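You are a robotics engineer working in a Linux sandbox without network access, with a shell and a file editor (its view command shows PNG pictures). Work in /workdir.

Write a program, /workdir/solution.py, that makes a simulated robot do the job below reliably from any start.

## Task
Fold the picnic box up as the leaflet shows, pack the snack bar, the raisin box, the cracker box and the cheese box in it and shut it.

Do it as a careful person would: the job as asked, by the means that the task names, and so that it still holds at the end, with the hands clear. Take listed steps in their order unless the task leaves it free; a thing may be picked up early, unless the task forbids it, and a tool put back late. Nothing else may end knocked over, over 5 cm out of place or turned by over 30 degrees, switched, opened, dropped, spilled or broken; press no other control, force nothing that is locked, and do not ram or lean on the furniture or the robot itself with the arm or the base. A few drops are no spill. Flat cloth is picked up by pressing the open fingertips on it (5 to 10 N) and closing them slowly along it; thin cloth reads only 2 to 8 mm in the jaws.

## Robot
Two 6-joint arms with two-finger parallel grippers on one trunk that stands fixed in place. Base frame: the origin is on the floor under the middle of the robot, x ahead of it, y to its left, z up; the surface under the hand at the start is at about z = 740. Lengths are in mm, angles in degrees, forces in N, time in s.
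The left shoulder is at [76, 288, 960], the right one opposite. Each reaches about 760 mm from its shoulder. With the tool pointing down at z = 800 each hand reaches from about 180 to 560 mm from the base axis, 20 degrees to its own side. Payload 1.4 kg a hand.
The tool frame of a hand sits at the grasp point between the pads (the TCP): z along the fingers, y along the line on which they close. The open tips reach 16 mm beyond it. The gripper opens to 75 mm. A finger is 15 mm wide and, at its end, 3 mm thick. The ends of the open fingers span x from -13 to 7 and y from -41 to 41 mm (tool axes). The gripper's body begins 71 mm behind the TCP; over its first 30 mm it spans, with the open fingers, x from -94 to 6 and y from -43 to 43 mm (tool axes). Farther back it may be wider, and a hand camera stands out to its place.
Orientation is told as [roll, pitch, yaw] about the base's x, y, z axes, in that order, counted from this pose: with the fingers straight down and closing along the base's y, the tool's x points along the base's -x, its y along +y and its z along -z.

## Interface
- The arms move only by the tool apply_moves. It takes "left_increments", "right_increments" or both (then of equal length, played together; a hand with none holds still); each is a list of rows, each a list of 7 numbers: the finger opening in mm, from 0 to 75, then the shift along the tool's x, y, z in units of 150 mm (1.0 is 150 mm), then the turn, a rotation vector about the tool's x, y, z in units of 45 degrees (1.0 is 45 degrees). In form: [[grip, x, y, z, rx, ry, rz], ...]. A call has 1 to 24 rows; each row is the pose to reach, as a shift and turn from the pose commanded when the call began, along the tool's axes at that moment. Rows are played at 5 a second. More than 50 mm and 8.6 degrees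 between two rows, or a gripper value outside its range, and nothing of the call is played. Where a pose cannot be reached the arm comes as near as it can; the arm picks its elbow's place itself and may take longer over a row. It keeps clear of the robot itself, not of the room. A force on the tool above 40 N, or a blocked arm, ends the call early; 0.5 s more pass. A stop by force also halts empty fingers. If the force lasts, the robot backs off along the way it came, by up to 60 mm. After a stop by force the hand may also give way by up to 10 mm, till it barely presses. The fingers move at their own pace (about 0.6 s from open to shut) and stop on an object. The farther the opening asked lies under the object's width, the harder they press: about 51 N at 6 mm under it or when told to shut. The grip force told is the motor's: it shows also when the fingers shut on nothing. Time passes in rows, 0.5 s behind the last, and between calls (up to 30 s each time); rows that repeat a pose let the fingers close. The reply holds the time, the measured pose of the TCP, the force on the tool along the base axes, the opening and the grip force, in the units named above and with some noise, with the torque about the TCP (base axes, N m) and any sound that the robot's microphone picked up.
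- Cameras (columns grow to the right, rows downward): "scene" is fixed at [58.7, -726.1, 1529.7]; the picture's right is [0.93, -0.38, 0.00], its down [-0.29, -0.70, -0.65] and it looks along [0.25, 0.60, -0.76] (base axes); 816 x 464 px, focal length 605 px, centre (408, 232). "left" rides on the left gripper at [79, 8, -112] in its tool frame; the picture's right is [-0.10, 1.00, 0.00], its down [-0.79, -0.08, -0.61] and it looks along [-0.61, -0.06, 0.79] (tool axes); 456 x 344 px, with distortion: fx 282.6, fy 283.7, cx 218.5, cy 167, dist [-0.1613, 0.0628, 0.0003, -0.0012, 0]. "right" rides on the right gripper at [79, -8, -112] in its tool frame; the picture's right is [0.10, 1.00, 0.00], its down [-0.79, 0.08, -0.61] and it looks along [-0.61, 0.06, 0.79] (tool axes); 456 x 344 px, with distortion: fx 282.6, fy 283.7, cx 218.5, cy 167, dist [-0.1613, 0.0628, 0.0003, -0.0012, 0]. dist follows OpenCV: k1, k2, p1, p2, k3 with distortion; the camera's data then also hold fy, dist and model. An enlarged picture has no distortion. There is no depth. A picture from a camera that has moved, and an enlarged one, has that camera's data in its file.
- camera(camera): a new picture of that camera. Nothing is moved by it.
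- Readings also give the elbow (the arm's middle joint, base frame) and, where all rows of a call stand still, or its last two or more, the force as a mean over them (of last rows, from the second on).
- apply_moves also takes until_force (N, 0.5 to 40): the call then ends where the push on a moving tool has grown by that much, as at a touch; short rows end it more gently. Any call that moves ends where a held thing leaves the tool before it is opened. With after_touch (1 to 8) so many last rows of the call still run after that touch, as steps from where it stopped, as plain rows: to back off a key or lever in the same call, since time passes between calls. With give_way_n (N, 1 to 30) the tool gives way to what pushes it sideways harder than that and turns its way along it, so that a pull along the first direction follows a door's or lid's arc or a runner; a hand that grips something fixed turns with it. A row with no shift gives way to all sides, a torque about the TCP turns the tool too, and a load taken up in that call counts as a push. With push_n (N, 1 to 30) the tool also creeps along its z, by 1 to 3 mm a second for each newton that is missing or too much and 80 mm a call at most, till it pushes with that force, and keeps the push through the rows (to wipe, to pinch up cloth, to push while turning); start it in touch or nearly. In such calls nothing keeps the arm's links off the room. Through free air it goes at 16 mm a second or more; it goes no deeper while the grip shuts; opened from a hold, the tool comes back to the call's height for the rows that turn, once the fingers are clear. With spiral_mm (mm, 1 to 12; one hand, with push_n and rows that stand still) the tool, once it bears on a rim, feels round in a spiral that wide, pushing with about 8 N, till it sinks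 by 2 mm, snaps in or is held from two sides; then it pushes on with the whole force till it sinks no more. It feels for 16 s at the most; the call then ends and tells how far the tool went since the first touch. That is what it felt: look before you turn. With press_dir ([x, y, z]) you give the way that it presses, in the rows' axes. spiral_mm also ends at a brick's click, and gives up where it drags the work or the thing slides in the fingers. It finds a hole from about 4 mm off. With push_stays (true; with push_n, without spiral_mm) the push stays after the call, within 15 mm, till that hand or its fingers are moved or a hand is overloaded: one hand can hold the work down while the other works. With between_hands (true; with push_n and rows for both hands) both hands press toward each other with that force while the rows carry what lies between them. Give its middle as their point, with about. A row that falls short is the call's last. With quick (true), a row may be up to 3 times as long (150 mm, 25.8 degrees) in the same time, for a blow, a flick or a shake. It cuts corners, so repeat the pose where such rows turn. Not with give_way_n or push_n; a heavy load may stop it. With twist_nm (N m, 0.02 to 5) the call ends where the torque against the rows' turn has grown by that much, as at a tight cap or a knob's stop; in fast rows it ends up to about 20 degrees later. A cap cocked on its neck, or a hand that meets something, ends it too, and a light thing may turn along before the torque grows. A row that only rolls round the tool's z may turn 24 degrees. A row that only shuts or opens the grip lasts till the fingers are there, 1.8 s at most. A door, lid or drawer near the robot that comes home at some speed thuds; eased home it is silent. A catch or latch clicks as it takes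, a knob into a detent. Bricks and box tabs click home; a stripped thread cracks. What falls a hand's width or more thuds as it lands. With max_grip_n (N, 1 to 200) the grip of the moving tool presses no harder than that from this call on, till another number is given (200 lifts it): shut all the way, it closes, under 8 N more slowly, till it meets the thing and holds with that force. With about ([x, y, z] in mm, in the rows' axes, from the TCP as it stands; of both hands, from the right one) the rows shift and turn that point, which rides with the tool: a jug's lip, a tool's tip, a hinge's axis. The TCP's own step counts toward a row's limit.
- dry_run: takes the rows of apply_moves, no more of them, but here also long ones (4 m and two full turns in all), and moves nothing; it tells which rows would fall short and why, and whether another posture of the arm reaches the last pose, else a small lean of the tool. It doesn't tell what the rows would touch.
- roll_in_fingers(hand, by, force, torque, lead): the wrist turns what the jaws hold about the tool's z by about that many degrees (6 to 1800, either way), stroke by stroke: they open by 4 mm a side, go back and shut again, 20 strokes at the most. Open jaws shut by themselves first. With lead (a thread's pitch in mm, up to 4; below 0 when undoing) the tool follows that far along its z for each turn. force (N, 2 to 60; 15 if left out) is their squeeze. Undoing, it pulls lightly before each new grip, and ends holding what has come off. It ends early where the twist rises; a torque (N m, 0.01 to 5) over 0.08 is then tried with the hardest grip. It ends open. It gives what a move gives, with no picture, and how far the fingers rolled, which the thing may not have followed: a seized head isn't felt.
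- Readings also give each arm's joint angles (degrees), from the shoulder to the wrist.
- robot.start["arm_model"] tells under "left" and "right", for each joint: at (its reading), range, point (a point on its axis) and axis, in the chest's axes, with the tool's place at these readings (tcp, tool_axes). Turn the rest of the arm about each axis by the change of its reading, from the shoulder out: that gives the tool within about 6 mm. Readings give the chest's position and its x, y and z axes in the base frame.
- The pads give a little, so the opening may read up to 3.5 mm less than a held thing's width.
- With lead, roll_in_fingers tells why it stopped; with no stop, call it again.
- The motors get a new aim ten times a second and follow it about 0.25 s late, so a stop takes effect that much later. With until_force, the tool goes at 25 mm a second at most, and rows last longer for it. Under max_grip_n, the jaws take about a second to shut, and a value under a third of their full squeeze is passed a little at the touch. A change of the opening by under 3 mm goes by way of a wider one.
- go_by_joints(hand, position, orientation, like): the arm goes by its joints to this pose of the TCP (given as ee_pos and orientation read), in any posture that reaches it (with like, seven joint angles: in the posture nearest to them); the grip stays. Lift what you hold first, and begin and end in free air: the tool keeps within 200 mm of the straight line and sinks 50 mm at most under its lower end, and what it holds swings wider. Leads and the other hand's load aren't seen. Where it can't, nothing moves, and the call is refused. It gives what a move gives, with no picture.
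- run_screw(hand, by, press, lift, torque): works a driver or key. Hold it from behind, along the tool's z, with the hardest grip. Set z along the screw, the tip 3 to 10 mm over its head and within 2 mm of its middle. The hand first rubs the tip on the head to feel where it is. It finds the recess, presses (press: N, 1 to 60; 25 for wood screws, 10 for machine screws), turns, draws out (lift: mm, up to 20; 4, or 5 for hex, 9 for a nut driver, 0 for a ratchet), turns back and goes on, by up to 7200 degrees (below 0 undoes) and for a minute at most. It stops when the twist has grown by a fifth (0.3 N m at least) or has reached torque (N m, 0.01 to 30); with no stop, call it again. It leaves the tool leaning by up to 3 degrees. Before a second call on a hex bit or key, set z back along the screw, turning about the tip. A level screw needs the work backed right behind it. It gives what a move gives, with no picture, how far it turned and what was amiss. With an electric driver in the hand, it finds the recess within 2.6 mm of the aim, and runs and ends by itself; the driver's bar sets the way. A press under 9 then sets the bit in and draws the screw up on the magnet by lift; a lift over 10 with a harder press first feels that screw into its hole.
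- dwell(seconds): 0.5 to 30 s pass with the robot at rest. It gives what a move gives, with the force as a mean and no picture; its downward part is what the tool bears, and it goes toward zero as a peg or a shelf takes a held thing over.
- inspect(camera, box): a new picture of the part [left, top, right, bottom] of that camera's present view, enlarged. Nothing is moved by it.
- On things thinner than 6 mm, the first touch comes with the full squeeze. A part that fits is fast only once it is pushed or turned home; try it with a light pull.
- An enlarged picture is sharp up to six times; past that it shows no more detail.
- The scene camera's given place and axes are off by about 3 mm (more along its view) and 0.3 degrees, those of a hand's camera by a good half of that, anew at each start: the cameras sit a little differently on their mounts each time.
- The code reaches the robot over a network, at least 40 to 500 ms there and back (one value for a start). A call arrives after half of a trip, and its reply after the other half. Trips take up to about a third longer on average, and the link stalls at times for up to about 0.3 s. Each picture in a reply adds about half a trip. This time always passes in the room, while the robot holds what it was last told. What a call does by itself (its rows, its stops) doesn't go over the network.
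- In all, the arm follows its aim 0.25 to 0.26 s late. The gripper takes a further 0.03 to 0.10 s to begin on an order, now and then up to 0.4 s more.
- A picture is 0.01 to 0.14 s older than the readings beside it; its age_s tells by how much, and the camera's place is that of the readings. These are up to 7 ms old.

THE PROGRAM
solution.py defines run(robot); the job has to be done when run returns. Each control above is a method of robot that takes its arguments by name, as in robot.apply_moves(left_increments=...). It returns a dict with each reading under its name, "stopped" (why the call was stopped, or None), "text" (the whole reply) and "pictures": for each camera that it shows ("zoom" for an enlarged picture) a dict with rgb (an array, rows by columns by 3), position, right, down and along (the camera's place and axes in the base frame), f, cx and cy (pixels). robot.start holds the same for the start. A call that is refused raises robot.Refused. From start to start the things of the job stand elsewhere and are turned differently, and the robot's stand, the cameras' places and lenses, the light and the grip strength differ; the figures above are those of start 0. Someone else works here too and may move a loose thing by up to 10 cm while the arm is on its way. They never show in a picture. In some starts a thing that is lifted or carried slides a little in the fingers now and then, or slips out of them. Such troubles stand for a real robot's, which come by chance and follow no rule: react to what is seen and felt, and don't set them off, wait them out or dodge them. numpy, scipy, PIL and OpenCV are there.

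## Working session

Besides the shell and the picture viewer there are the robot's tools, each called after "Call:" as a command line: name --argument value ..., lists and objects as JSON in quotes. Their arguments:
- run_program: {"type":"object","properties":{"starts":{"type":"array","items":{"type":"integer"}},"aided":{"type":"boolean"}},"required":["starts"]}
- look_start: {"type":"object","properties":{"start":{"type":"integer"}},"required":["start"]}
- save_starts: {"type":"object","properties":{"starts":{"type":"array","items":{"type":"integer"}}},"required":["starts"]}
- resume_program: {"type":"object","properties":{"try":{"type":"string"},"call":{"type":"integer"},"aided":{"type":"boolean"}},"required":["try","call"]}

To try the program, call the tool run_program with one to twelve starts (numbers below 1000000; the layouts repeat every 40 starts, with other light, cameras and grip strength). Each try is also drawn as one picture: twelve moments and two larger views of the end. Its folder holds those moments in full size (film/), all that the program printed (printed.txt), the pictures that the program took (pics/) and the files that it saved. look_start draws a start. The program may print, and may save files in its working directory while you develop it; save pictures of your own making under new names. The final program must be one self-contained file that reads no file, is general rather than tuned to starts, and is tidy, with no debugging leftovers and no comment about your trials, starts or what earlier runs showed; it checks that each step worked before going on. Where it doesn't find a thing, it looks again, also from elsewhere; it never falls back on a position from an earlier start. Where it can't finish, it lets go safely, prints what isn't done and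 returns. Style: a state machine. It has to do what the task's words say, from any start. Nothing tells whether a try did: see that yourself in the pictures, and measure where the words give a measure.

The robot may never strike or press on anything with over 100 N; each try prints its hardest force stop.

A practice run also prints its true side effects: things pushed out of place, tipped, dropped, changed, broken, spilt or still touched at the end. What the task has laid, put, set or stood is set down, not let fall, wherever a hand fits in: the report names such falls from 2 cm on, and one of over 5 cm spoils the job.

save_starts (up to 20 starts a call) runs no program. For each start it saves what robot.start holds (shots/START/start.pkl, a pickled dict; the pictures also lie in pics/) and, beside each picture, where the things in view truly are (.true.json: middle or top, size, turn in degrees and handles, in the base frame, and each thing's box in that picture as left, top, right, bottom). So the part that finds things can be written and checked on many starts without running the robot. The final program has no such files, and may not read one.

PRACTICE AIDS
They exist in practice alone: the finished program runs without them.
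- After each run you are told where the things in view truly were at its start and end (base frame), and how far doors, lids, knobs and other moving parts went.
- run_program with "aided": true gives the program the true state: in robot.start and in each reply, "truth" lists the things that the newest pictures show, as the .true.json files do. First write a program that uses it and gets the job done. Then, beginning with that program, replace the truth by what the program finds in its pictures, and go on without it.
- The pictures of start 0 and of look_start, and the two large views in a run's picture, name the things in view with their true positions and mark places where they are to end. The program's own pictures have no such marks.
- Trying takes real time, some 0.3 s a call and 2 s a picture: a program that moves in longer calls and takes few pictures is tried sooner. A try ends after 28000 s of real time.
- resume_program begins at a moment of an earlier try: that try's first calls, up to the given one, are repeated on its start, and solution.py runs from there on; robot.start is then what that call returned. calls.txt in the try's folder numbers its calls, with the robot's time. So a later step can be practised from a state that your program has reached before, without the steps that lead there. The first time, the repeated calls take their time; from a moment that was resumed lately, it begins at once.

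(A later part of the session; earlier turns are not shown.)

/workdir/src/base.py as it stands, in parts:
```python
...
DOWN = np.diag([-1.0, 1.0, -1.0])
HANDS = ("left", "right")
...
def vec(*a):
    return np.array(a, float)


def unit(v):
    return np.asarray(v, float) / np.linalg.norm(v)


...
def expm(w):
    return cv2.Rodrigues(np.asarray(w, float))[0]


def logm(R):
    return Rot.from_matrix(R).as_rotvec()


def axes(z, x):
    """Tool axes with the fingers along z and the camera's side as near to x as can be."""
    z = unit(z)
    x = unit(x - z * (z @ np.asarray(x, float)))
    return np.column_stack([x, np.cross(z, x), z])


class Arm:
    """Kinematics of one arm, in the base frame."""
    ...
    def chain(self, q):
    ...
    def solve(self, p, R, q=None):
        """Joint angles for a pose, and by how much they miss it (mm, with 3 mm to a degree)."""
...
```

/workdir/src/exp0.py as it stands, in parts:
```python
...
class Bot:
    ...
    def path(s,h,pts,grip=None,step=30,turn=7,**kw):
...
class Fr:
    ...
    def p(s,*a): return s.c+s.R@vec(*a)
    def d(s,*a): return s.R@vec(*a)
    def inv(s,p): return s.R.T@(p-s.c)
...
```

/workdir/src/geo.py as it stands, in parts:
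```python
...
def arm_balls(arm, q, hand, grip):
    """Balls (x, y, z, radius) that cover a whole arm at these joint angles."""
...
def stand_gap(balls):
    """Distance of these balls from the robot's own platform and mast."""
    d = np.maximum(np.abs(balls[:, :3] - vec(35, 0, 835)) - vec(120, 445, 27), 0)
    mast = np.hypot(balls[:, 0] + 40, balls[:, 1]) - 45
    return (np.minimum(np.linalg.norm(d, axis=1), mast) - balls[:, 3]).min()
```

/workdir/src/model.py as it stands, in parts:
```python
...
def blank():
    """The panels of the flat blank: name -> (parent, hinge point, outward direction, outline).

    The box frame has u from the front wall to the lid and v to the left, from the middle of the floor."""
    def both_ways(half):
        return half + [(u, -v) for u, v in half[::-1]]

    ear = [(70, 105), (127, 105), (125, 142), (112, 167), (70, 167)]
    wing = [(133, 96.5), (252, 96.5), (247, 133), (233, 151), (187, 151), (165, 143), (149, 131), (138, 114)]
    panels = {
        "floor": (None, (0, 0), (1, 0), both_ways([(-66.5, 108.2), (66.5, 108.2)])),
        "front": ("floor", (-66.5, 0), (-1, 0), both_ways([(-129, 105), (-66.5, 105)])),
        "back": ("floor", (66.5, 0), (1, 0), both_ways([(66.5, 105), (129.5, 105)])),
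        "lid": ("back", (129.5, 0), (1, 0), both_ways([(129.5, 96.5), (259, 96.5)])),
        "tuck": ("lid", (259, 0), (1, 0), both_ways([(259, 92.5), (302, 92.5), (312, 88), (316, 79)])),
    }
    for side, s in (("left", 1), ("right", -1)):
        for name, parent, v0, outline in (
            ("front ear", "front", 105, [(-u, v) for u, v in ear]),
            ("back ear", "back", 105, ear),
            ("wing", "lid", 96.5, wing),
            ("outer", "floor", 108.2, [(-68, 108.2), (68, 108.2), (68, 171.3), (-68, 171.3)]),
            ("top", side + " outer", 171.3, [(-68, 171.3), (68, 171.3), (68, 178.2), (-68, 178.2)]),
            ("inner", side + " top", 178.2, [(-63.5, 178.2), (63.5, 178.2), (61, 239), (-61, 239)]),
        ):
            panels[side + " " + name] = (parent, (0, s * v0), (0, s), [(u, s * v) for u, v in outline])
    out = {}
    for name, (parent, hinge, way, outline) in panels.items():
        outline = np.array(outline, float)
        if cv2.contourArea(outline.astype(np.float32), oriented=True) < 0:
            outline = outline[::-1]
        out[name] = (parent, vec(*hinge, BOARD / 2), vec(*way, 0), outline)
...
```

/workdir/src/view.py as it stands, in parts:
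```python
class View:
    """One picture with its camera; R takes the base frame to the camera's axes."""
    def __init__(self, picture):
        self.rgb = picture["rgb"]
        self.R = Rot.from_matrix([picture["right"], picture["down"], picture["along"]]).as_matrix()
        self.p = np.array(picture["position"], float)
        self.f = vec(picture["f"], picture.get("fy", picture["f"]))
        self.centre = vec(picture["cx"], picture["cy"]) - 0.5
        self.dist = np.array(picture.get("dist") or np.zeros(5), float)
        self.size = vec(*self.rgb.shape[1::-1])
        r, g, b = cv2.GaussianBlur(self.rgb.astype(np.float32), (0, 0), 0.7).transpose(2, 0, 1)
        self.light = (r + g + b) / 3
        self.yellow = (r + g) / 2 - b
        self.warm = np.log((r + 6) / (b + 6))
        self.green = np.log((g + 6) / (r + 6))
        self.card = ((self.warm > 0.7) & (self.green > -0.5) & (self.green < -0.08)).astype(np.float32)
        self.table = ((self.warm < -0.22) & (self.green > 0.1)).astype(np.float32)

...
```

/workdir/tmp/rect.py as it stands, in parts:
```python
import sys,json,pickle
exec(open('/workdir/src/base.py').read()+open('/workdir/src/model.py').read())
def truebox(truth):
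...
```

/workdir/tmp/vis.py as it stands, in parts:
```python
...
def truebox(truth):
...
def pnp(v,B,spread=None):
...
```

View /workdir/tmp/m1.png

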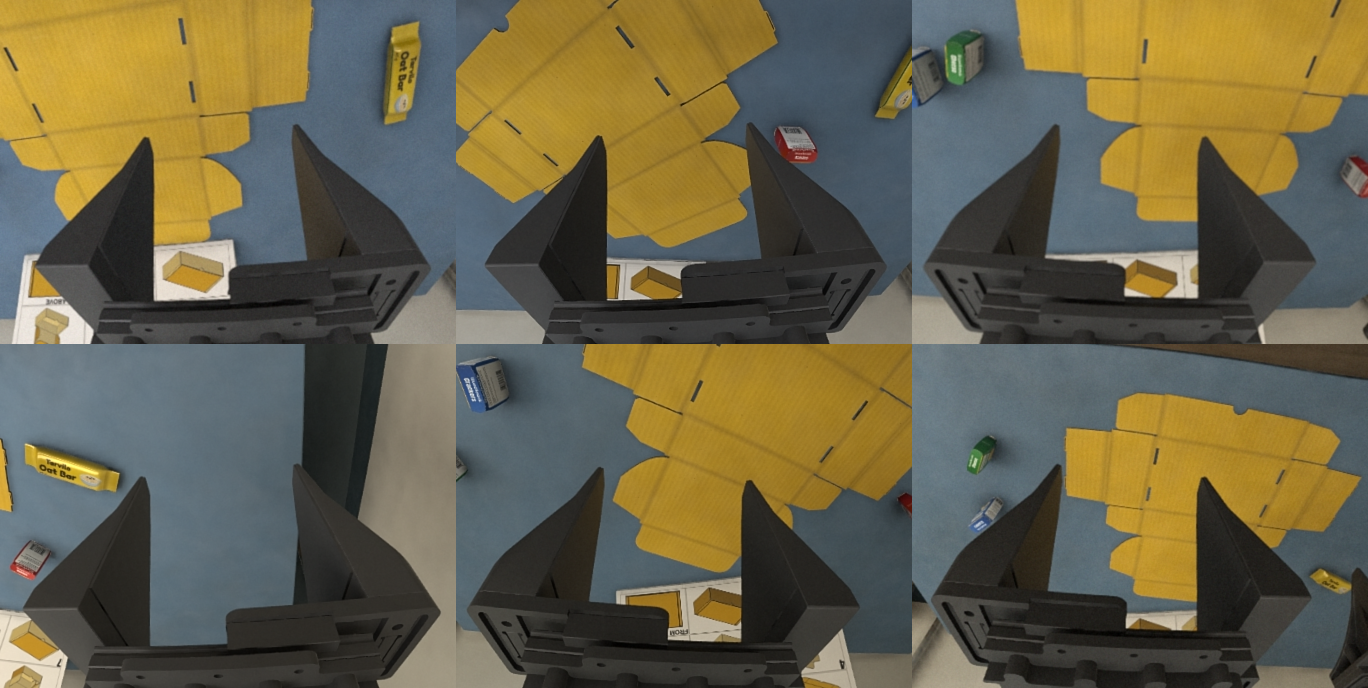

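```bash
cd /workdir; sed -i 's/picture.get("dist") or np.zeros(5)/picture.get("dist", np.zeros(5))/' src/view.py; time python3 tmp/t1.py
```

```text
0 l 110 rms 0.28 cam [-2.6 -6.5 -2.8  1.8 -0.1  1.6] tcp [-2.2 -0.7 -2.7] sd [0.96 0.2 ]
0 r 123 rms 0.41 cam [ 2.1 -0.7  3.1  0.3  2.5 -0.8] tcp [-2.8 -1.1 -0.2] sd [0.98 0.09]
2 r 138 rms 0.29 cam [ 0.   0.9  0.1 -3.   0.3 -1.8] tcp [-0.5 -7.5 -0.5] sd [0.84 0.17]
3 r 192 rms 0.34 cam [ 0.9  7.2 -2.4 -0.2  0.5 -6.1] tcp [ 0.4 -1.4 -3. ] sd [0.58 0.11]
4 l 120 rms 0.27 cam [ 8.8  0.8  3.6  2.9  2.  -1.6] tcp [4.7 4.3 0.6] sd [0.77 0.15]
4 r 146 rms 0.36 cam [ 2.7 -1.9 -0.9 -1.1  0.9  0.1] tcp [ 0.9 -4.  -2.2] sd [0.63 0.11]
5 l 149 rms 0.24 cam [-9.1 -5.  -9.7 -1.2 -3.  -0.7] tcp [-3.5 -8.4 -5.3] sd [0.44 0.09]
5 r 126 rms 0.29 cam [-5.   2.6 -3.2 -0.3 -1.5 -2.1] tcp [-1.7 -1.  -1.1] sd [1.02 0.16]
6 l 132 rms 0.25 cam [-4.8 -0.9 -3.6 -0.1 -1.6  0.1] tcp [-1.7 -1.1 -1.4] sd [0.66 0.09]
8 r 142 rms 0.31 cam [-5.  -6.2 -3.9 -0.2 -1.5  4.7] tcp [-2.9 -0.2 -1.9] sd [0.59 0.12]
10 l 153 rms 0.33 cam [-5.7  0.1 -6.8 -3.3 -1.5 -0.9] tcp [-2.8 -7.7 -4. ] sd [0.51 0.11]
11 l 141 rms 0.27 cam [-6.3 -4.4 -4.6  0.  -1.5  0.5] tcp [-3.2 -3.6 -2.5] sd [0.48 0.2 ]
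11 r 135 rms 0.38 cam [-4.5 -0.4 -3.2  0.9 -0.8  0.1] tcp [-2.9  1.5 -1.9] sd [0.56 0.19]
12 r 133 rms 0.28 cam [-0.2 -1.7  2.7  2.3  1.7 -2. ] tcp [-3.3  0.2  0.7] sd [0.74 0.15]
13 l 117 rms 0.34 cam [-5.2 -7.3 -0.3 -1.7 -1.6  2.5] tcp [-1.8 -7.1  2.2] sd [0.71 0.18]
real	0m11.543s
user	0m14.911s
sys	0m0.513s
```

View /workdir/tmp/m1.png

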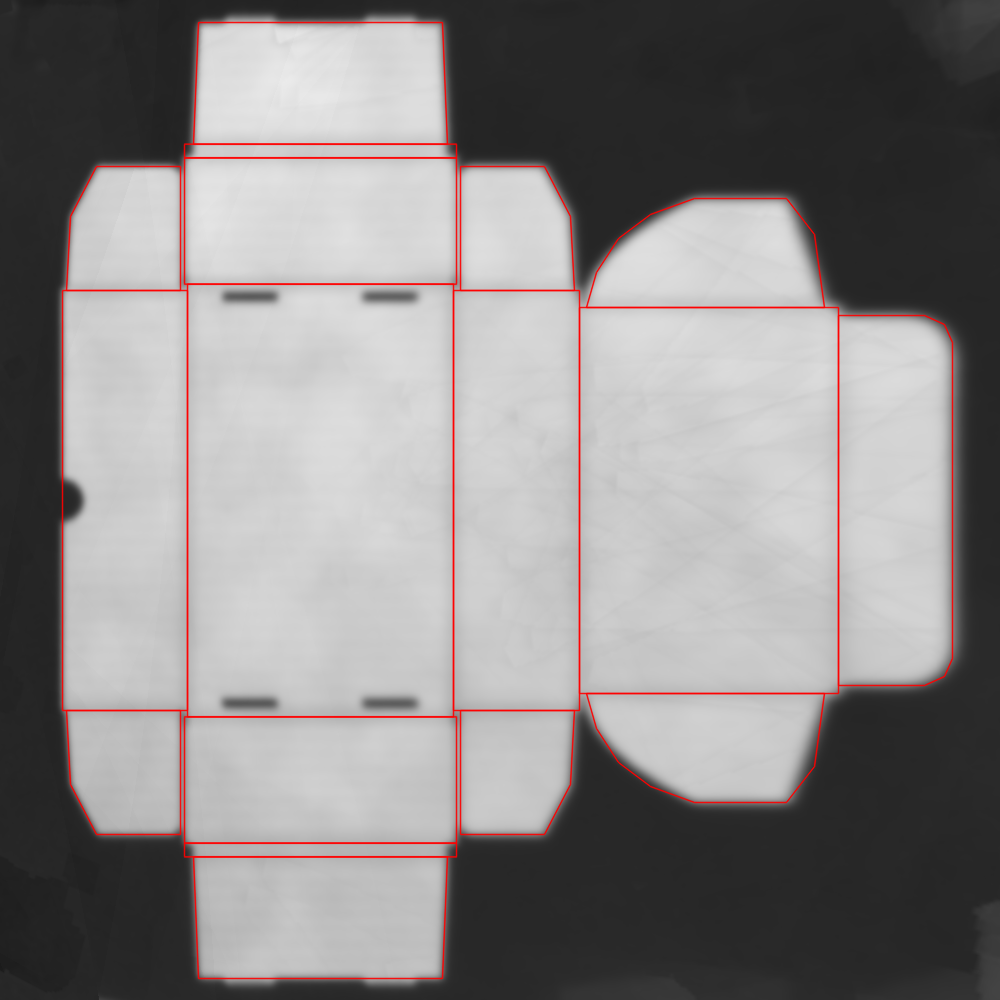

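```bash
cd /workdir; python3 - <<'E'
import numpy as np
M=np.load('tmp/mean.npy'); M=(M[1:]+M[1:][::-1])/2; v=(np.arange(1,1000)*.5-250); u=np.arange(1000)*.5-160
lev=(np.median(M[480:520,280:360])+np.median(M[20:60,700:800]))/2
def cross(p,x):
    i=np.flatnonzero((p[:-1]-lev)*(p[1:]-lev)<0); return np.round(x[i]+(lev-p[i])/(p[i+1]-p[i])*.5,1)
for vv in (30,70,76,80,84,88,91,94.5,99,103,108,113,118,123,128,133,138,143,148,155,160,164,175,182,200,234): print(vv,cross(M[np.argmin(abs(v-vv))],u))
for uu in (-100,0,35,90,100,210,280,300): c=cross(M[:,np.argmin(abs(u-uu))],v);print('u',uu,c[c>0])
E
```

```text
30 [-129.   316.3]
70 [-129.   316.6]
76 [-129.1  315.6]
80 [-129.1  314.2]
84 [-129.1  311.5]
88 [-129.1  307.1]
91 [-129.1  300.6]
94.5 [-129.1  260.4]
99 [-129.   253.9]
103 [-128.7  -47.5  -22.9   23.    46.6  251. ]
108 [-127.   127.2  134.6  249.3]
113 [-126.6  126.8  137.2  247.6]
118 [-126.3  126.4  140.7  246. ]
123 [-125.9  126.2  145.   244.2]
128 [-125.5  125.8  150.4  242.4]
133 [-125.2  125.5  156.5  240.7]
138 [-124.8  125.2  164.   238.9]
143 [-123.8  124.3  172.   237.1]
148 [-121.3  121.8  181.2  234.9]
155 [-117.6  118.1]
160 [-114.9  115.4]
164 [-112.7  113.1]
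175 [-63.7  63.3]
182 [-63.4  63.1]
200 [-62.6  62.5]
234 [-60.9  60.8]
u -100 [167.]
u 0 [238.9]
u 35 [ 99.7 103.8 241.1]
u 90 [167.3]
u 100 [167.3]
u 210 [151.]
u 280 [92.5]
u 300 [91.2]
```

```bash
cd /workdir; python3 - <<'E'
s=open('src/model.py').read()
s=s.replace("ear = [(70, 105), (127, 105), (125, 142), (112, 167), (70, 167)]","ear = [(70, 105), (127.2, 105), (124.6, 142), (111.4, 167.2), (70, 167.2)]")
s=s.replace("wing = [(133, 96.5), (252, 96.5), (247, 133), (233, 151), (187, 151), (165, 143), (149, 131), (138, 114)]","wing = [(132, 96.5), (253.3, 96.5), (234, 151), (187, 151), (164, 138), (145, 123), (134.6, 108)]")
s=s.replace("[(259, 92.5), (302, 92.5), (312, 88), (316, 79)]","[(259, 92.5), (297, 92.5), (307, 88), (314, 80), (316.4, 72)]")
s=s.replace("[(-68, 171.3), (68, 171.3), (68, 178.2), (-68, 178.2)]","[(-63.5, 171.3), (63.5, 171.3), (63.5, 178.2), (-63.5, 178.2)]")
s=s.replace("[(-63.5, 178.2), (63.5, 178.2), (61, 239), (-61, 239)]","[(-63.4, 178.2), (63.4, 178.2), (60.7, 239), (-60.7, 239)]")
open('src/model.py','w').write(s)
E
cat > src/e1.py <<'E'
def run(robot):
    b=Bot(robot); F=Fr(robot.start); rng=np.random.default_rng(1); out=[]
    A={h:Arm(robot.start,h) for h in HANDS}; S={'left':1,'right':-1}
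    def park(h):
        p,R=b.cmd[h]; b.path(h,[(vec(p[0],p[1],max(p[2],950)),R),(vec(300,S[h]*450,960),DOWN)],step=45,turn=8)
    def ok(h,p,R,q):
        q,e=A[h].solve(p,R,q); B=arm_balls(A[h],q,h,40)
        return q,e<1 and stand_gap(B[4:])>50 and (B[:,2]-B[:,3]).min()>810 and (np.minimum(q-A[h].lo,A[h].hi-q)[3:]>5).all() and (B[:,0]+B[:,3]).max()<F.c[0]+300
    park('right')
    for h in HANDS:
        q=np.array(b.r[h+'_joint angles'])[[0,1,3,4,5,6]]; n=0
        for _ in range(3000):
            z=unit(vec(rng.uniform(-.7,.9),-S[h]*rng.uniform(-.4,1.1),-1)); a=np.radians(S[h]*rng.uniform(-60,120))
            R=axes(z,vec(-np.cos(a),np.sin(a),0)); p=F.p(rng.uniform(-130,130),S[h]*rng.uniform(-100,240),rng.uniform(90,200))
            c=p+R@vec(79,0,-112); d=R@vec(-.45,0,.89)
            if d[2]>-.6: continue
            t=F.inv(c+d*(740-c[2])/d[2])
            if np.hypot(t[0]-20,t[1])>170: continue
            p0,R0=b.cmd[h]; w=logm(R0.T@R); q1=q
            if np.linalg.norm(w)>1.6: continue
            for k in np.linspace(0.15,1,7):
                q1,good=ok(h,p0+(p-p0)*k,R0@expm(w*k),q1)
                if not good: break
            if not good: continue
            b.path(h,[(p,R)]*2,step=45,turn=8,grip=[75,40,0][n%3]); r=robot.camera(camera=h); out.append((h,r,b.cmd[h])); q=q1; n+=1
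            if n==20: break
        park(h)
    r=robot.camera(camera='scene'); out.append(('scene',r,None))
    pickle.dump((robot.start,out),open('cal.pkl','wb'))
E
cat src/base.py src/geo.py src/exp0.py src/e1.py > solution.py
```

```text
(no output)
```

Call:
run_program --starts '[0,36,5,13]' --aided true

```text
start 0: the program ran to its end; ended at 94 s after 84 calls; force stops 0; side effects: none; picture: runs/021_start0/film.png
truly, at the start (base frame, mm): picnic box middle [345.0, -52.0, 741.0], turned -88.0 degrees; snack bar middle [372.0, 305.0, 750.0], turned 10.0 degrees; picnic box inside top [349.0, -52.0, 743.0], turned -88.0 degrees; cracker box middle [448.0, -316.0, 768.0], turned -113.0 degrees; cheese box middle [322.0, -456.0, 765.0], turned -31.0 degrees; picnic box left outer wall middle [341.0, 88.0, 741.0], turned to 0.0 degrees (shut 90.0, open 0.0); picnic box right inner wall middle [351.0, -261.0, 741.0], turned to 0.0 degrees (shut 90.0, open 0.0); picnic box left wall top middle [340.0, 123.0, 741.0], turned to 0.0 degrees (shut 90.0, open 0.0); picnic box right wall top middle [350.0, -227.0, 741.0], turned to 0.0 degrees (shut 90.0, open 0.0); picnic box left inner wall middle [339.0, 157.0, 741.0], turned to 0.0 degrees (shut 90.0, open 0.0); picnic box left front ear middle [245.0, 80.0, 741.0], turned to -0.0 degrees (shut 90.0, open 0.0); picnic box right outer wall middle [349.0, -192.0, 741.0], turned to 0.0 degrees (shut 90.0, open 0.0); picnic box right front ear middle [253.0, -189.0, 741.0], turned to -0.0 degrees (shut 90.0, open 0.0); picnic box left back ear middle [438.0, 86.0, 741.0], turned to 0.0 degrees (shut 90.0, open 0.0); picnic box right back ear middle [446.0, -184.0, 741.0], turned to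 0.0 degrees (shut 90.0, open 0.0); picnic box front wall middle [248.0, -55.0, 741.0], turned to 0.0 degrees (shut 90.0, open 0.0)
truly, at the end (base frame, mm): picnic box middle [345.0, -52.0, 741.0], turned -88.0 degrees; picnic box inside top [349.0, -52.0, 743.0], turned -88.0 degrees; cracker box middle [448.0, -316.0, 768.0], turned -113.0 degrees; cheese box middle [322.0, -456.0, 765.0], turned -31.0 degrees; picnic box left outer wall middle [341.0, 88.0, 741.0], turned to 0.0 degrees (shut 90.0, open 0.0); picnic box left wall top middle [340.0, 123.0, 741.0], turned to 0.0 degrees (shut 90.0, open 0.0); picnic box left front ear middle [245.0, 80.0, 741.0], turned to -0.0 degrees (shut 90.0, open 0.0); picnic box left inner wall middle [339.0, 157.0, 741.0], turned to 0.0 degrees (shut 90.0, open 0.0); picnic box left back ear middle [438.0, 86.0, 741.0], turned to 0.0 degrees (shut 90.0, open 0.0); picnic box front wall middle [248.0, -55.0, 741.0], turned to 0.0 degrees (shut 90.0, open 0.0); picnic box back wall middle [443.0, -49.0, 741.0], turned to -0.0 degrees (shut 90.0, open 0.0); picnic box left lid wing middle [538.0, 74.0, 741.0], turned to 0.0 degrees (shut 90.0, open 0.0); picnic box right inner wall middle [351.0, -261.0, 741.0], turned to 0.0 degrees (shut 90.0, open 0.0); picnic box lid middle [540.0, -46.0, 741.0], turned to -0.0 degrees (shut 90.0, open 0.0); picnic box right wall top middle [350.0, -227.0, 741.0], turned to 0.0 degrees (shut 90.0, open 0.0); picnic box right outer wall middle [349.0, -192.0, 741.0], turned to 0.0 degrees (shut 90.0, open 0.0)
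truly, parts that move: picnic box left outer wall turns from 90 (shut) to 0 (open) degrees: 0 at the start, 0 to 0 on the way, 0 at the end; picnic box right inner wall turns from 90 (shut) to 0 (open) degrees: 0 at the start, 0 to 0 on the way, 0 at the end; picnic box left wall top turns from 90 (shut) to 0 (open) degrees: 0 at the start, 0 to 0 on the way, 0 at the end; picnic box right wall top turns from 90 (shut) to 0 (open) degrees: 0 at the start, 0 to 0 on the way, 0 at the end; picnic box left inner wall turns from 90 (shut) to 0 (open) degrees: 0 at the start, 0 to 0 on the way, 0 at the end; picnic box left front ear turns from 90 (shut) to 0 (open) degrees: -0 at the start, -0 to -0 on the way, -0 at the end; picnic box right outer wall turns from 90 (shut) to 0 (open) degrees: 0 at the start, 0 to 0 on the way, 0 at the end; picnic box right front ear turns from 90 (shut) to 0 (open) degrees: -0 at the start, -0 to -0 on the way, -0 at the end
STOP  ['row 2 (row 2: joint 4 at its end (1 is at the shoulder); short by 28.0 mm and 0.0 degrees)']
STOP  ['row 9 (row 9: the arm would meet the other arm; short by 3.0 mm and 4.0 degrees)']
STOP  ['row 3 (row 3: the arm would meet the other arm; short by 4.0 mm and 1.0 degrees)']
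STOP  ['row 7 (row 7: the arm would meet the other arm; short by 7.0 mm and 4.0 degrees)']
STOP  ['row 1 (row 1: the arm would meet the other arm; short by 7.0 mm and 2.0 degrees)']

start 36: the program ran to its end; ended at 105 s after 84 calls; force stops 0; side effects: none; picture: runs/021_start36/film.png
truly, at the start (base frame, mm): picnic box middle [418.0, 38.0, 741.0], turned -93.0 degrees; snack bar middle [623.0, 368.0, 750.0], turned 67.0 degrees; picnic box inside top [422.0, 38.0, 743.0], turned -93.0 degrees; raisin box middle [390.0, 379.0, 768.0], turned -180.0 degrees; cracker box middle [508.0, -349.0, 768.0], turned -51.0 degrees; cheese box middle [389.0, -328.0, 765.0], turned 152.0 degrees; picnic box left outer wall middle [425.0, 178.0, 741.0], turned to 0.0 degrees (shut 90.0, open 0.0); picnic box left wall top middle [427.0, 212.0, 741.0], turned to 0.0 degrees (shut 90.0, open 0.0); picnic box left front ear middle [328.0, 177.0, 741.0], turned to -0.0 degrees (shut 90.0, open 0.0); picnic box left inner wall middle [429.0, 247.0, 741.0], turned to 0.0 degrees (shut 90.0, open 0.0); picnic box left back ear middle [522.0, 168.0, 741.0], turned to 0.0 degrees (shut 90.0, open 0.0); picnic box front wall middle [321.0, 43.0, 741.0], turned to 0.0 degrees (shut 90.0, open 0.0); picnic box right front ear middle [315.0, -92.0, 741.0], turned to -0.0 degrees (shut 90.0, open 0.0); picnic box back wall middle [516.0, 33.0, 741.0], turned to -0.0 degrees (shut 90.0, open 0.0); picnic box right outer wall middle [411.0, -102.0, 741.0], turned to 0.0 degrees (shut 90.0, open 0.0); picnic box right wall top middle [409.0, -137.0, 741.0], turned to 0.0 degrees (shut 90.0, open 0.0)
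truly, at the end (base frame, mm): picnic box middle [418.0, 38.0, 741.0], turned -93.0 degrees; snack bar middle [623.0, 368.0, 750.0], turned 67.0 degrees; picnic box inside top [422.0, 38.0, 743.0], turned -93.0 degrees; raisin box middle [390.0, 379.0, 768.0], turned -180.0 degrees; cracker box middle [508.0, -349.0, 768.0], turned -51.0 degrees; cheese box middle [389.0, -328.0, 765.0], turned 152.0 degrees; picnic box left inner wall middle [429.0, 247.0, 741.0], turned to 0.0 degrees (shut 90.0, open 0.0); picnic box left wall top middle [427.0, 212.0, 741.0], turned to 0.0 degrees (shut 90.0, open 0.0); picnic box left front ear middle [328.0, 177.0, 741.0], turned to -0.0 degrees (shut 90.0, open 0.0); picnic box right inner wall middle [408.0, -171.0, 741.0], turned to 0.0 degrees (shut 90.0, open 0.0); picnic box left outer wall middle [425.0, 178.0, 741.0], turned to 0.0 degrees (shut 90.0, open 0.0); picnic box right wall top middle [409.0, -137.0, 741.0], turned to 0.0 degrees (shut 90.0, open 0.0); picnic box right front ear middle [315.0, -92.0, 741.0], turned to -0.0 degrees (shut 90.0, open 0.0); picnic box right outer wall middle [411.0, -102.0, 741.0], turned to 0.0 degrees (shut 90.0, open 0.0); picnic box left back ear middle [522.0, 168.0, 741.0], turned to 0.0 degrees (shut 90.0, open 0.0)
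truly, parts that move: picnic box left outer wall turns from 90 (shut) to 0 (open) degrees: 0 at the start, 0 to 0 on the way, 0 at the end; picnic box left wall top turns from 90 (shut) to 0 (open) degrees: 0 at the start, 0 to 0 on the way, 0 at the end; picnic box left front ear turns from 90 (shut) to 0 (open) degrees: -0 at the start, -0 to -0 on the way, -0 at the end; picnic box left inner wall turns from 90 (shut) to 0 (open) degrees: 0 at the start, 0 to 0 on the way, 0 at the end; picnic box left back ear turns from 90 (shut) to 0 (open) degrees: 0 at the start, 0 to 0 on the way, 0 at the end; picnic box front wall turns from 90 (shut) to 0 (open) degrees: 0 at the start, 0 to 0 on the way, 0 at the end; picnic box right front ear turns from 90 (shut) to 0 (open) degrees: -0 at the start, -0 to -0 on the way, -0 at the end; picnic box back wall turns from 90 (shut) to 0 (open) degrees: -0 at the start, -0 to -0 on the way, -0 at the end

start 5: the program ran to its end; ended at 97 s after 84 calls; force stops 0; side effects: none; picture: runs/021_start5/film.png
truly, at the start (base frame, mm): picnic box middle [338.0, -83.0, 741.0], turned -63.0 degrees; snack bar middle [324.0, 325.0, 750.0], turned -10.0 degrees; picnic box inside top [341.0, -81.0, 743.0], turned -63.0 degrees; raisin box middle [404.0, 186.0, 768.0], turned 83.0 degrees; cracker box middle [325.0, -341.0, 768.0], turned -151.0 degrees; cheese box middle [317.0, -470.0, 765.0], turned -150.0 degrees; picnic box left outer wall middle [273.0, 42.0, 741.0], turned to 0.0 degrees (shut 90.0, open 0.0); picnic box left wall top middle [257.0, 73.0, 741.0], turned to 0.0 degrees (shut 90.0, open 0.0); picnic box left inner wall middle [241.0, 103.0, 741.0], turned to 0.0 degrees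 (shut 90.0, open 0.0); picnic box left front ear middle [190.0, -8.0, 741.0], turned to -0.0 degrees (shut 90.0, open 0.0); picnic box left back ear middle [361.0, 82.0, 741.0], turned to 0.0 degrees (shut 90.0, open 0.0); picnic box front wall middle [251.0, -128.0, 741.0], turned to 0.0 degrees (shut 90.0, open 0.0); picnic box right front ear middle [314.0, -247.0, 741.0], turned to -0.0 degrees (shut 90.0, open 0.0); picnic box back wall middle [425.0, -37.0, 741.0], turned to -0.0 degrees (shut 90.0, open 0.0); picnic box right outer wall middle [402.0, -207.0, 741.0], turned to 0.0 degrees (shut 90.0, open 0.0); picnic box left lid wing middle [456.0, 115.0, 741.0], turned to 0.0 degrees (shut 90.0, open 0.0)
truly, at the end (base frame, mm): picnic box middle [338.0, -83.0, 741.0], turned -63.0 degrees; snack bar middle [324.0, 325.0, 750.0], turned -10.0 degrees; picnic box inside top [341.0, -81.0, 743.0], turned -63.0 degrees; raisin box middle [404.0, 186.0, 768.0], turned 83.0 degrees; cracker box middle [325.0, -341.0, 768.0], turned -151.0 degrees; cheese box middle [317.0, -470.0, 765.0], turned -150.0 degrees; picnic box left outer wall middle [273.0, 42.0, 741.0], turned to 0.0 degrees (shut 90.0, open 0.0); picnic box left wall top middle [257.0, 73.0, 741.0], turned to 0.0 degrees (shut 90.0, open 0.0); picnic box back wall middle [425.0, -37.0, 741.0], turned to -0.0 degrees (shut 90.0, open 0.0); picnic box left back ear middle [361.0, 82.0, 741.0], turned to 0.0 degrees (shut 90.0, open 0.0); picnic box front wall middle [251.0, -128.0, 741.0], turned to 0.0 degrees (shut 90.0, open 0.0); picnic box left front ear middle [190.0, -8.0, 741.0], turned to -0.0 degrees (shut 90.0, open 0.0); picnic box left inner wall middle [241.0, 103.0, 741.0], turned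 to 0.0 degrees (shut 90.0, open 0.0); picnic box left lid wing middle [456.0, 115.0, 741.0], turned to 0.0 degrees (shut 90.0, open 0.0); picnic box lid middle [510.0, 7.0, 741.0], turned to -0.0 degrees (shut 90.0, open 0.0); picnic box right outer wall middle [402.0, -207.0, 741.0], turned to 0.0 degrees (shut 90.0, open 0.0)
truly, parts that move: picnic box left outer wall turns from 90 (shut) to 0 (open) degrees: 0 at the start, 0 to 0 on the way, 0 at the end; picnic box left wall top turns from 90 (shut) to 0 (open) degrees: 0 at the start, 0 to 0 on the way, 0 at the end; picnic box left inner wall turns from 90 (shut) to 0 (open) degrees: 0 at the start, 0 to 0 on the way, 0 at the end; picnic box left front ear turns from 90 (shut) to 0 (open) degrees: -0 at the start, -0 to -0 on the way, -0 at the end; picnic box left back ear turns from 90 (shut) to 0 (open) degrees: 0 at the start, 0 to 0 on the way, 0 at the end; picnic box front wall turns from 90 (shut) to 0 (open) degrees: 0 at the start, 0 to 0 on the way, 0 at the end; picnic box right front ear turns from 90 (shut) to 0 (open) degrees: -0 at the start, -0 to -0 on the way, -0 at the end; picnic box back wall turns from 90 (shut) to 0 (open) degrees: -0 at the start, -0 to -0 on the way, -0 at the end
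STOP  ['row 3 (row 3: joint 4 at its end (1 is at the shoulder); short by 22.0 mm and 0.0 degrees)']
STOP  ['row 7 (row 7: the arm would meet the other arm; short by 8.0 mm and 3.0 degrees)']
STOP  ['row 1 (row 1: the arm would meet the other arm; short by 9.0 mm and 6.0 degrees)']
STOP  ['row 2 (row 2: the arm would meet the other arm; short by 31.0 mm and 7.0 degrees)']
STOP  ['row 1 (row 1: the arm would meet the other arm; short by 7.0 mm and 7.0 degrees)']
STOP  ['row 8 (row 8: the arm would meet the other arm; short by 8.0 mm and 7.0 degrees)']
STOP  ['row 1 (row 1: the arm would meet the other arm; short by 11.0 mm and 8.0 degrees)']
STOP  ['row 1 (row 1: the arm would meet the other arm; short by 37.0 mm and 3.0 degrees)']
STOP  ['row 2 (row 2: the arm would meet the other arm; short by 24.0 mm and 7.0 degrees)']
STOP  ['row 1 (row 1: the arm would meet the other arm; short by 10.0 mm and 8.0 degrees)']
STOP  ['row 1 (row 1: the arm would meet the other arm; short by 6.0 mm and 5.0 degrees)']
STOP  ['row 1 (row 1: the arm would meet the other arm; short by 31.0 mm and 7.0 degrees)']
STOP  ['row 1 (row 1: the arm would meet the other arm; short by 36.0 mm and 6.0 degrees)']
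STOP  ['row 7 (row 7: the arm would meet the other arm; short by 21.0 mm and 7.0 degrees)']
STOP  ['row 4 (row 4: the arm would meet the other arm; short by 41.0 mm and 4.0 degrees)']

start 13: the program ran to its end; ended at 110 s after 84 calls; force stops 0; side effects: none; picture: runs/021_start13/film.png
truly, at the start (base frame, mm): picnic box middle [344.0, -124.0, 741.0], turned -86.0 degrees; snack bar middle [286.0, 209.0, 750.0], turned 153.0 degrees; picnic box inside top [348.0, -124.0, 743.0], turned -86.0 degrees; raisin box middle [391.0, 167.0, 768.0], turned 163.0 degrees; cracker box middle [241.0, -365.0, 768.0], turned 62.0 degrees; cheese box middle [530.0, -332.0, 765.0], turned 125.0 degrees; picnic box left inner wall middle [330.0, 85.0, 741.0], turned to 0.0 degrees (shut 90.0, open 0.0); picnic box left wall top middle [333.0, 50.0, 741.0], turned to 0.0 degrees (shut 90.0, open 0.0); picnic box left outer wall middle [335.0, 16.0, 741.0], turned to 0.0 degrees (shut 90.0, open 0.0); picnic box right front ear middle [257.0, -265.0, 741.0], turned to -0.0 degrees (shut 90.0, open 0.0); picnic box left front ear middle [239.0, 4.0, 741.0], turned to -0.0 degrees (shut 90.0, open 0.0); picnic box right outer wall middle [354.0, -264.0, 741.0], turned to 0.0 degrees (shut 90.0, open 0.0); picnic box right wall top middle [356.0, -299.0, 741.0], turned to 0.0 degrees (shut 90.0, open 0.0); picnic box left back ear middle [432.0, 17.0, 741.0], turned to 0.0 degrees (shut 90.0, open 0.0); picnic box right inner wall middle [358.0, -333.0, 741.0], turned to 0.0 degrees (shut 90.0, open 0.0); picnic box front wall middle [247.0, -131.0, 741.0], turned to 0.0 degrees (shut 90.0, open 0.0)
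truly, at the end (base frame, mm): picnic box middle [344.0, -124.0, 741.0], turned -86.0 degrees; snack bar middle [286.0, 209.0, 750.0], turned 153.0 degrees; picnic box inside top [348.0, -124.0, 743.0], turned -86.0 degrees; raisin box middle [391.0, 167.0, 768.0], turned 163.0 degrees; cracker box middle [241.0, -365.0, 768.0], turned 62.0 degrees; cheese box middle [530.0, -332.0, 765.0], turned 125.0 degrees; picnic box right inner wall middle [358.0, -333.0, 741.0], turned to 0.0 degrees (shut 90.0, open 0.0); picnic box right wall top middle [356.0, -299.0, 741.0], turned to 0.0 degrees (shut 90.0, open 0.0); picnic box right front ear middle [257.0, -265.0, 741.0], turned to -0.0 degrees (shut 90.0, open 0.0); picnic box right outer wall middle [354.0, -264.0, 741.0], turned to 0.0 degrees (shut 90.0, open 0.0); picnic box right back ear middle [450.0, -252.0, 741.0], turned to 0.0 degrees (shut 90.0, open 0.0); picnic box front wall middle [247.0, -131.0, 741.0], turned to 0.0 degrees (shut 90.0, open 0.0); picnic box right lid wing middle [548.0, -231.0, 741.0], turned to 0.0 degrees (shut 90.0, open 0.0); picnic box back wall middle [442.0, -118.0, 741.0], turned to -0.0 degrees (shut 90.0, open 0.0); picnic box left inner wall middle [330.0, 85.0, 741.0], turned to 0.0 degrees (shut 90.0, open 0.0)
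truly, parts that move: picnic box left inner wall turns from 90 (shut) to 0 (open) degrees: 0 at the start, 0 to 0 on the way, 0 at the end; picnic box left wall top turns from 90 (shut) to 0 (open) degrees: 0 at the start, 0 to 0 on the way, 0 at the end; picnic box left outer wall turns from 90 (shut) to 0 (open) degrees: 0 at the start, 0 to 0 on the way, 0 at the end; picnic box right front ear turns from 90 (shut) to 0 (open) degrees: -0 at the start, -0 to -0 on the way, -0 at the end; picnic box left front ear turns from 90 (shut) to 0 (open) degrees: -0 at the start, -0 to -0 on the way, -0 at the end; picnic box right outer wall turns from 90 (shut) to 0 (open) degrees: 0 at the start, 0 to 0 on the way, 0 at the end; picnic box right wall top turns from 90 (shut) to 0 (open) degrees: 0 at the start, 0 to 0 on the way, 0 at the end; picnic box left back ear turns from 90 (shut) to 0 (open) degrees: 0 at the start, 0 to 0 on the way, 0 at the end
```

```bash
ls /workdir/runs | tail -4
```

```text
021_start0
021_start13
021_start36
021_start5
```

```bash
cd /workdir
cat > tmp/t2.py <<'E'
exec(open('/workdir/tmp/vis.py').read())
def pose(r,h): return np.array(r[h+'_ee_pos'],float), Rot.from_euler('xyz',r[h+'_orientation'],degrees=True).as_matrix()@DOWN
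def jq(r,h): return np.array(r[h+'_joint angles'])[[0,1,3,4,5,6]]
D={}
for s in (0,36,5,13):
    S,out=pickle.load(open(f'/workdir/runs/021_start{s}/cal.pkl','rb'));B=truebox(S['truth']);A={h:Arm(S,h) for h in HANDS}
    for h,r,cmd in out[:-1]:
        v=View(r['pictures'][h]);o=pnp(v,B)
        p,R=pose(r,h)
        if o is None or len(o[2][0])<50 or np.median(abs(o[3]))>.7: continue
        x,sd,E,e,_=o
        D.setdefault((s,h),[]).append((jq(r,h),p,R,v.p,v.R,x,sd,cmd,E,r))
    D[s]=(S,B)
pickle.dump({k:v for k,v in D.items() if isinstance(k,tuple)},open('/workdir/tmp/cal.pkl','wb'))
for (s,h),L in [(k,v) for k,v in D.items() if isinstance(k,tuple)][:3]:
    A=Arm(D[s][0],h);print(s,h,len(L))
    for q,p,R,cp,cR,x,sd,cmd,E,r in L[:12]:
        dR=expm(np.radians(x[3:]));t=cp+x[:3]+dR@(p-cp)-p
        p1,R1,P,ax=A.chain(q);J=np.vstack([np.cross(ax,p1-P).T,ax.T]);dq=np.degrees(np.linalg.solve(J,np.r_[t,np.radians(x[3:])]))
        print(q.round().astype(int),'dp',t.round(1),'dw',x[3:].round(1),'dq',dq.round(1),'fk',np.linalg.norm(p1-p).round(1),'trk',(p-cmd[0]).round(0))
E
python3 tmp/t2.py
```

```text
Traceback (most recent call last):
  File "/workdir/tmp/t2.py", line 9, in <module>
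    p,R=pose(r,h)
        ~~~~^^^^^
  File "/workdir/tmp/t2.py", line 2, in pose
    def pose(r,h): return np.array(r[h+'_ee_pos'],float), Rot.from_euler('xyz',r[h+'_orientation'],degrees=True).as_matrix()@DOWN
                                   ~^^^^^^^^^^^^^
KeyError: 'left_ee_pos'
```

```bash
cd /workdir; python3 - <<'E'
import pickle
S,out=pickle.load(open('/workdir/runs/021_start0/cal.pkl','rb'))
r=out[0][1];print(r.keys(),r['text'][:600]); print({k:v for k,v in r['pictures']['left'].items() if k!='rgb'})
E
ls runs/021_start0 runs/021_start0/pics | head -30
```

```text
dict_keys(['stopped', 'text', 'taken', 'truth', 'pictures']) taken
{'position': array([275.2, -31.1, 972.4]), 'right': array([ 0.0218,  0.7863, -0.6175]), 'down': array([0.8653, 0.2946, 0.4054]), 'along': array([ 0.5008, -0.5431, -0.6739]), 'f': 282.6, 'cx': 218.5, 'cy': 167.0, 'fy': 283.7, 'dist': array([-0.1613,  0.0628,  0.0003, -0.0012,  0.    ]), 'model': 'radial', 'age_s': 0.095}
runs/021_start0:
cal.pkl
calls.txt
film
film.png
pics
printed.txt
solution.py

runs/021_start0/pics:
000_left.json
000_left.png
000_right.json
000_right.png
000_scene.json
000_scene.png
003_left.json
003_left.png
006_left.json
006_left.png
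008_left.json
008_left.png
010_left.json
010_left.png
013_left.json
013_left.png
015_left.json
015_left.png
017_left.json
017_left.png
```

```bash
cd /workdir; python3 - <<'E'
s=open('tmp/t2.py').read()
s=s.replace("        p,R=pose(r,h)\n","        p0,R0=pose(S,h);v0=View(S['pictures'][h]);R=v.R.T@v0.R@R0;p=v.p-R@R0.T@(v0.p-p0);q,err=A[h].solve(p,R)\n")
s=s.replace("append((jq(r,h),","append((q,")
open('tmp/t2.py','w').write(s)
E
python3 tmp/t2.py
```

```text
0 left 16
[42 42 81 35 57 50] dp [ 0.3  1.8 -7.2] dw [2.3 1.1 1.6] dq [ 0.1  0.8 -0.6  1.2  1.6  1.5] fk 0.1 trk [ 4. -1.  3.]
[ 71  36  80  63 113  58] dp [ 4.5  4.7 -7.2] dw [ 1.4 -0.8  1.4] dq [-0.4  1.1  0.1  0.3  1.2  1.1] fk 0.0 trk [ 1. -1.  0.]
[ 49  20 104  49 114  37] dp [ 1.   3.  -4.8] dw [ 1.  -0.3  1.4] dq [-0.1  0.9  0.   0.1  1.1  1.3] fk 0.0 trk [-3.  1. -1.]
[ 49  27 109  16  94  95] dp [ 4.7  5.3 -7.2] dw [1.4 0.5 1.6] dq [-0.5  1.1 -0.7  1.   1.   0.7] fk 0.1 trk [-1.  1.  0.]
[ 23  34 101  23  58  37] dp [ 0.   0.1 -3.9] dw [1.4 1.7 1.6] dq [ 0.3  0.8 -0.9  1.4  1.3  1.7] fk 0.0 trk [-1. -0.  2.]
[ 33  26 109  28  57  87] dp [ 2.3  1.8 -6.8] dw [2.1 1.1 1.3] dq [ 0.   1.  -0.9  1.3  1.5  1.2] fk 0.0 trk [ 0. -0.  0.]
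[ 65  13 112  19  93  94] dp [ 4.7  3.5 -9.8] dw [1.8 0.6 1.4] dq [-0.4  1.3 -0.4  1.   0.7  0.6] fk 0.0 trk [ 0.  1. -3.]
[38 41 72 63 64 -1] dp [-1.1  2.  -4.3] dw [2.1 1.  1.3] dq [ 0.1  1.1 -0.9  1.2  1.2  1.5] fk 0.0 trk [-2. -1.  1.]
[21 67 40 77 50 22] dp [ 1.   1.1 -4.6] dw [1.4 1.3 1.2] dq [-0.1  1.4 -1.7  1.1  0.8  1.5] fk 0.0 trk [ 0. -1. -0.]
[30 61 55 76 64 16] dp [-0.1  0.1 -3.6] dw [2.1 0.6 1.2] dq [ 0.2  1.2 -1.4  1.   1.2  1.9] fk 0.0 trk [-0.  1. -1.]
[28 52 60 50 66 24] dp [-1.8 -0.6 -5.1] dw [1.7 1.5 1.4] dq [ 0.4  1.3 -1.6  1.8  1.3  1.6] fk 0.0 trk [-3. -1. -0.]
[ 66  33  85  54 106  -5] dp [ 0.8  5.9 -6.9] dw [ 1.6 -0.2  1.3] dq [-0.2  0.9  0.4  0.4  1.   1.1] fk 0.0 trk [-2.  0. -2.]
0 right 19
[  2  31 103  48  58   2] dp [ 0.6 -1.   4.5] dw [ 0.   3.5 -0.7] dq [-0.3  2.2 -3.8  4.9 -0.2  0.5] fk 0.0 trk [5. 2. 6.]
[17 47 80 61 48 12] dp [ 4.1 -3.   3.5] dw [-1.1  3.4 -0.6] dq [-0.6  2.9 -5.2  5.8  0.1  0. ] fk 0.0 trk [ 1. -2.  3.]
[ 36  33  92  56 100   3] dp [ 0.4 -7.3  0.8] dw [-1.8  2.9 -0.8] dq [-1.1  2.4 -3.3  4.3 -0.2 -0.3] fk 0.0 trk [-0.  0. -0.]
[-12  29 107  55  49 -23] dp [2.9 1.3 5.4] dw [ 1.2  3.  -0.8] dq [-0.   2.1 -3.4  4.  -0.7  0.8] fk 0.0 trk [1. 2. 1.]
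[ 61   5 130  24 114 -12] dp [  5.8 -15.5  -6.2] dw [-3.1  2.2 -0.3] dq [-2.7  1.  -0.2  2.  -1.3 -2.3] fk 0.0 trk [-2. -1.  0.]
[ 38  30  83  83  97 -18] dp [ 3.  -8.4  2.7] dw [-1.6  2.4 -0.9] dq [-1.5  2.1 -2.6  3.4  0.  -0.6] fk 0.0 trk [ 2. -0.  1.]
[ 17  28  89  74  60 -22] dp [ 2.  -3.8  3.6] dw [-0.9  3.1 -0.6] dq [-0.8  2.8 -3.9  4.4  0.  -0.2] fk 0.0 trk [1. 2. 1.]
[37 27 90 63 78 -3] dp [  2.5 -11.7   0.4] dw [-2.2  3.2 -0.8] dq [-1.8  2.5 -3.1  4.7 -0.2 -1. ] fk 0.0 trk [-0.  0. -0.]
[ 1 43 86 49 48 14] dp [ 1.6 -1.3  3.4] dw [ 0.2  3.5 -0.6] dq [-0.3  2.3 -4.3  5.2 -0.2  0.5] fk 0.0 trk [ 9. 15.  1.]
[-26  14 121  69  47   2] dp [7.9 3.2 5.7] dw [ 2.1  2.6 -0.7] dq [ 0.8  2.6 -2.8  2.4 -1.3  1.6] fk 0.0 trk [ 8.  9. -6.]
[ 19  13 121  39  40   8] dp [ 3.7 -5.3  0.8] dw [-1.   3.6 -0.3] dq [-1.3  3.  -3.5  5.4 -0.3 -1.5] fk 0.0 trk [ 6. 11.  1.]
[ 45  -6 130  45 102 -21] dp [  1.8 -11.6  -3.7] dw [-2.   2.8 -0.5] dq [-2.6  1.9 -0.9  2.  -0.9 -2.1] fk 0.1 trk [ 6. 11. -5.]
36 right 3
[28 30 96 40 45 21] dp [ 4.4 -4.2 -7. ] dw [-4.1  1.8 -1.1] dq [-0.1  2.1 -3.2  4.2  2.9  0.5] fk 0.0 trk [-0.  0.  1.]
[ 17  50  61  70  68 -61] dp [-0.4 -3.3  0.5] dw [-4.   1.7 -0.9] dq [ 0.8  2.7 -5.   4.4  3.3  1.9] fk 0.0 trk [-1.  0. -1.]
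[  5  29 113  40  48   1] dp [ 1.5 -0.6 -3.3] dw [-3.2  2.8 -0.4] dq [ 0.8  1.7 -2.7  2.8  2.8  1.9] fk 0.0 trk [ 0. -1. -1.]
```

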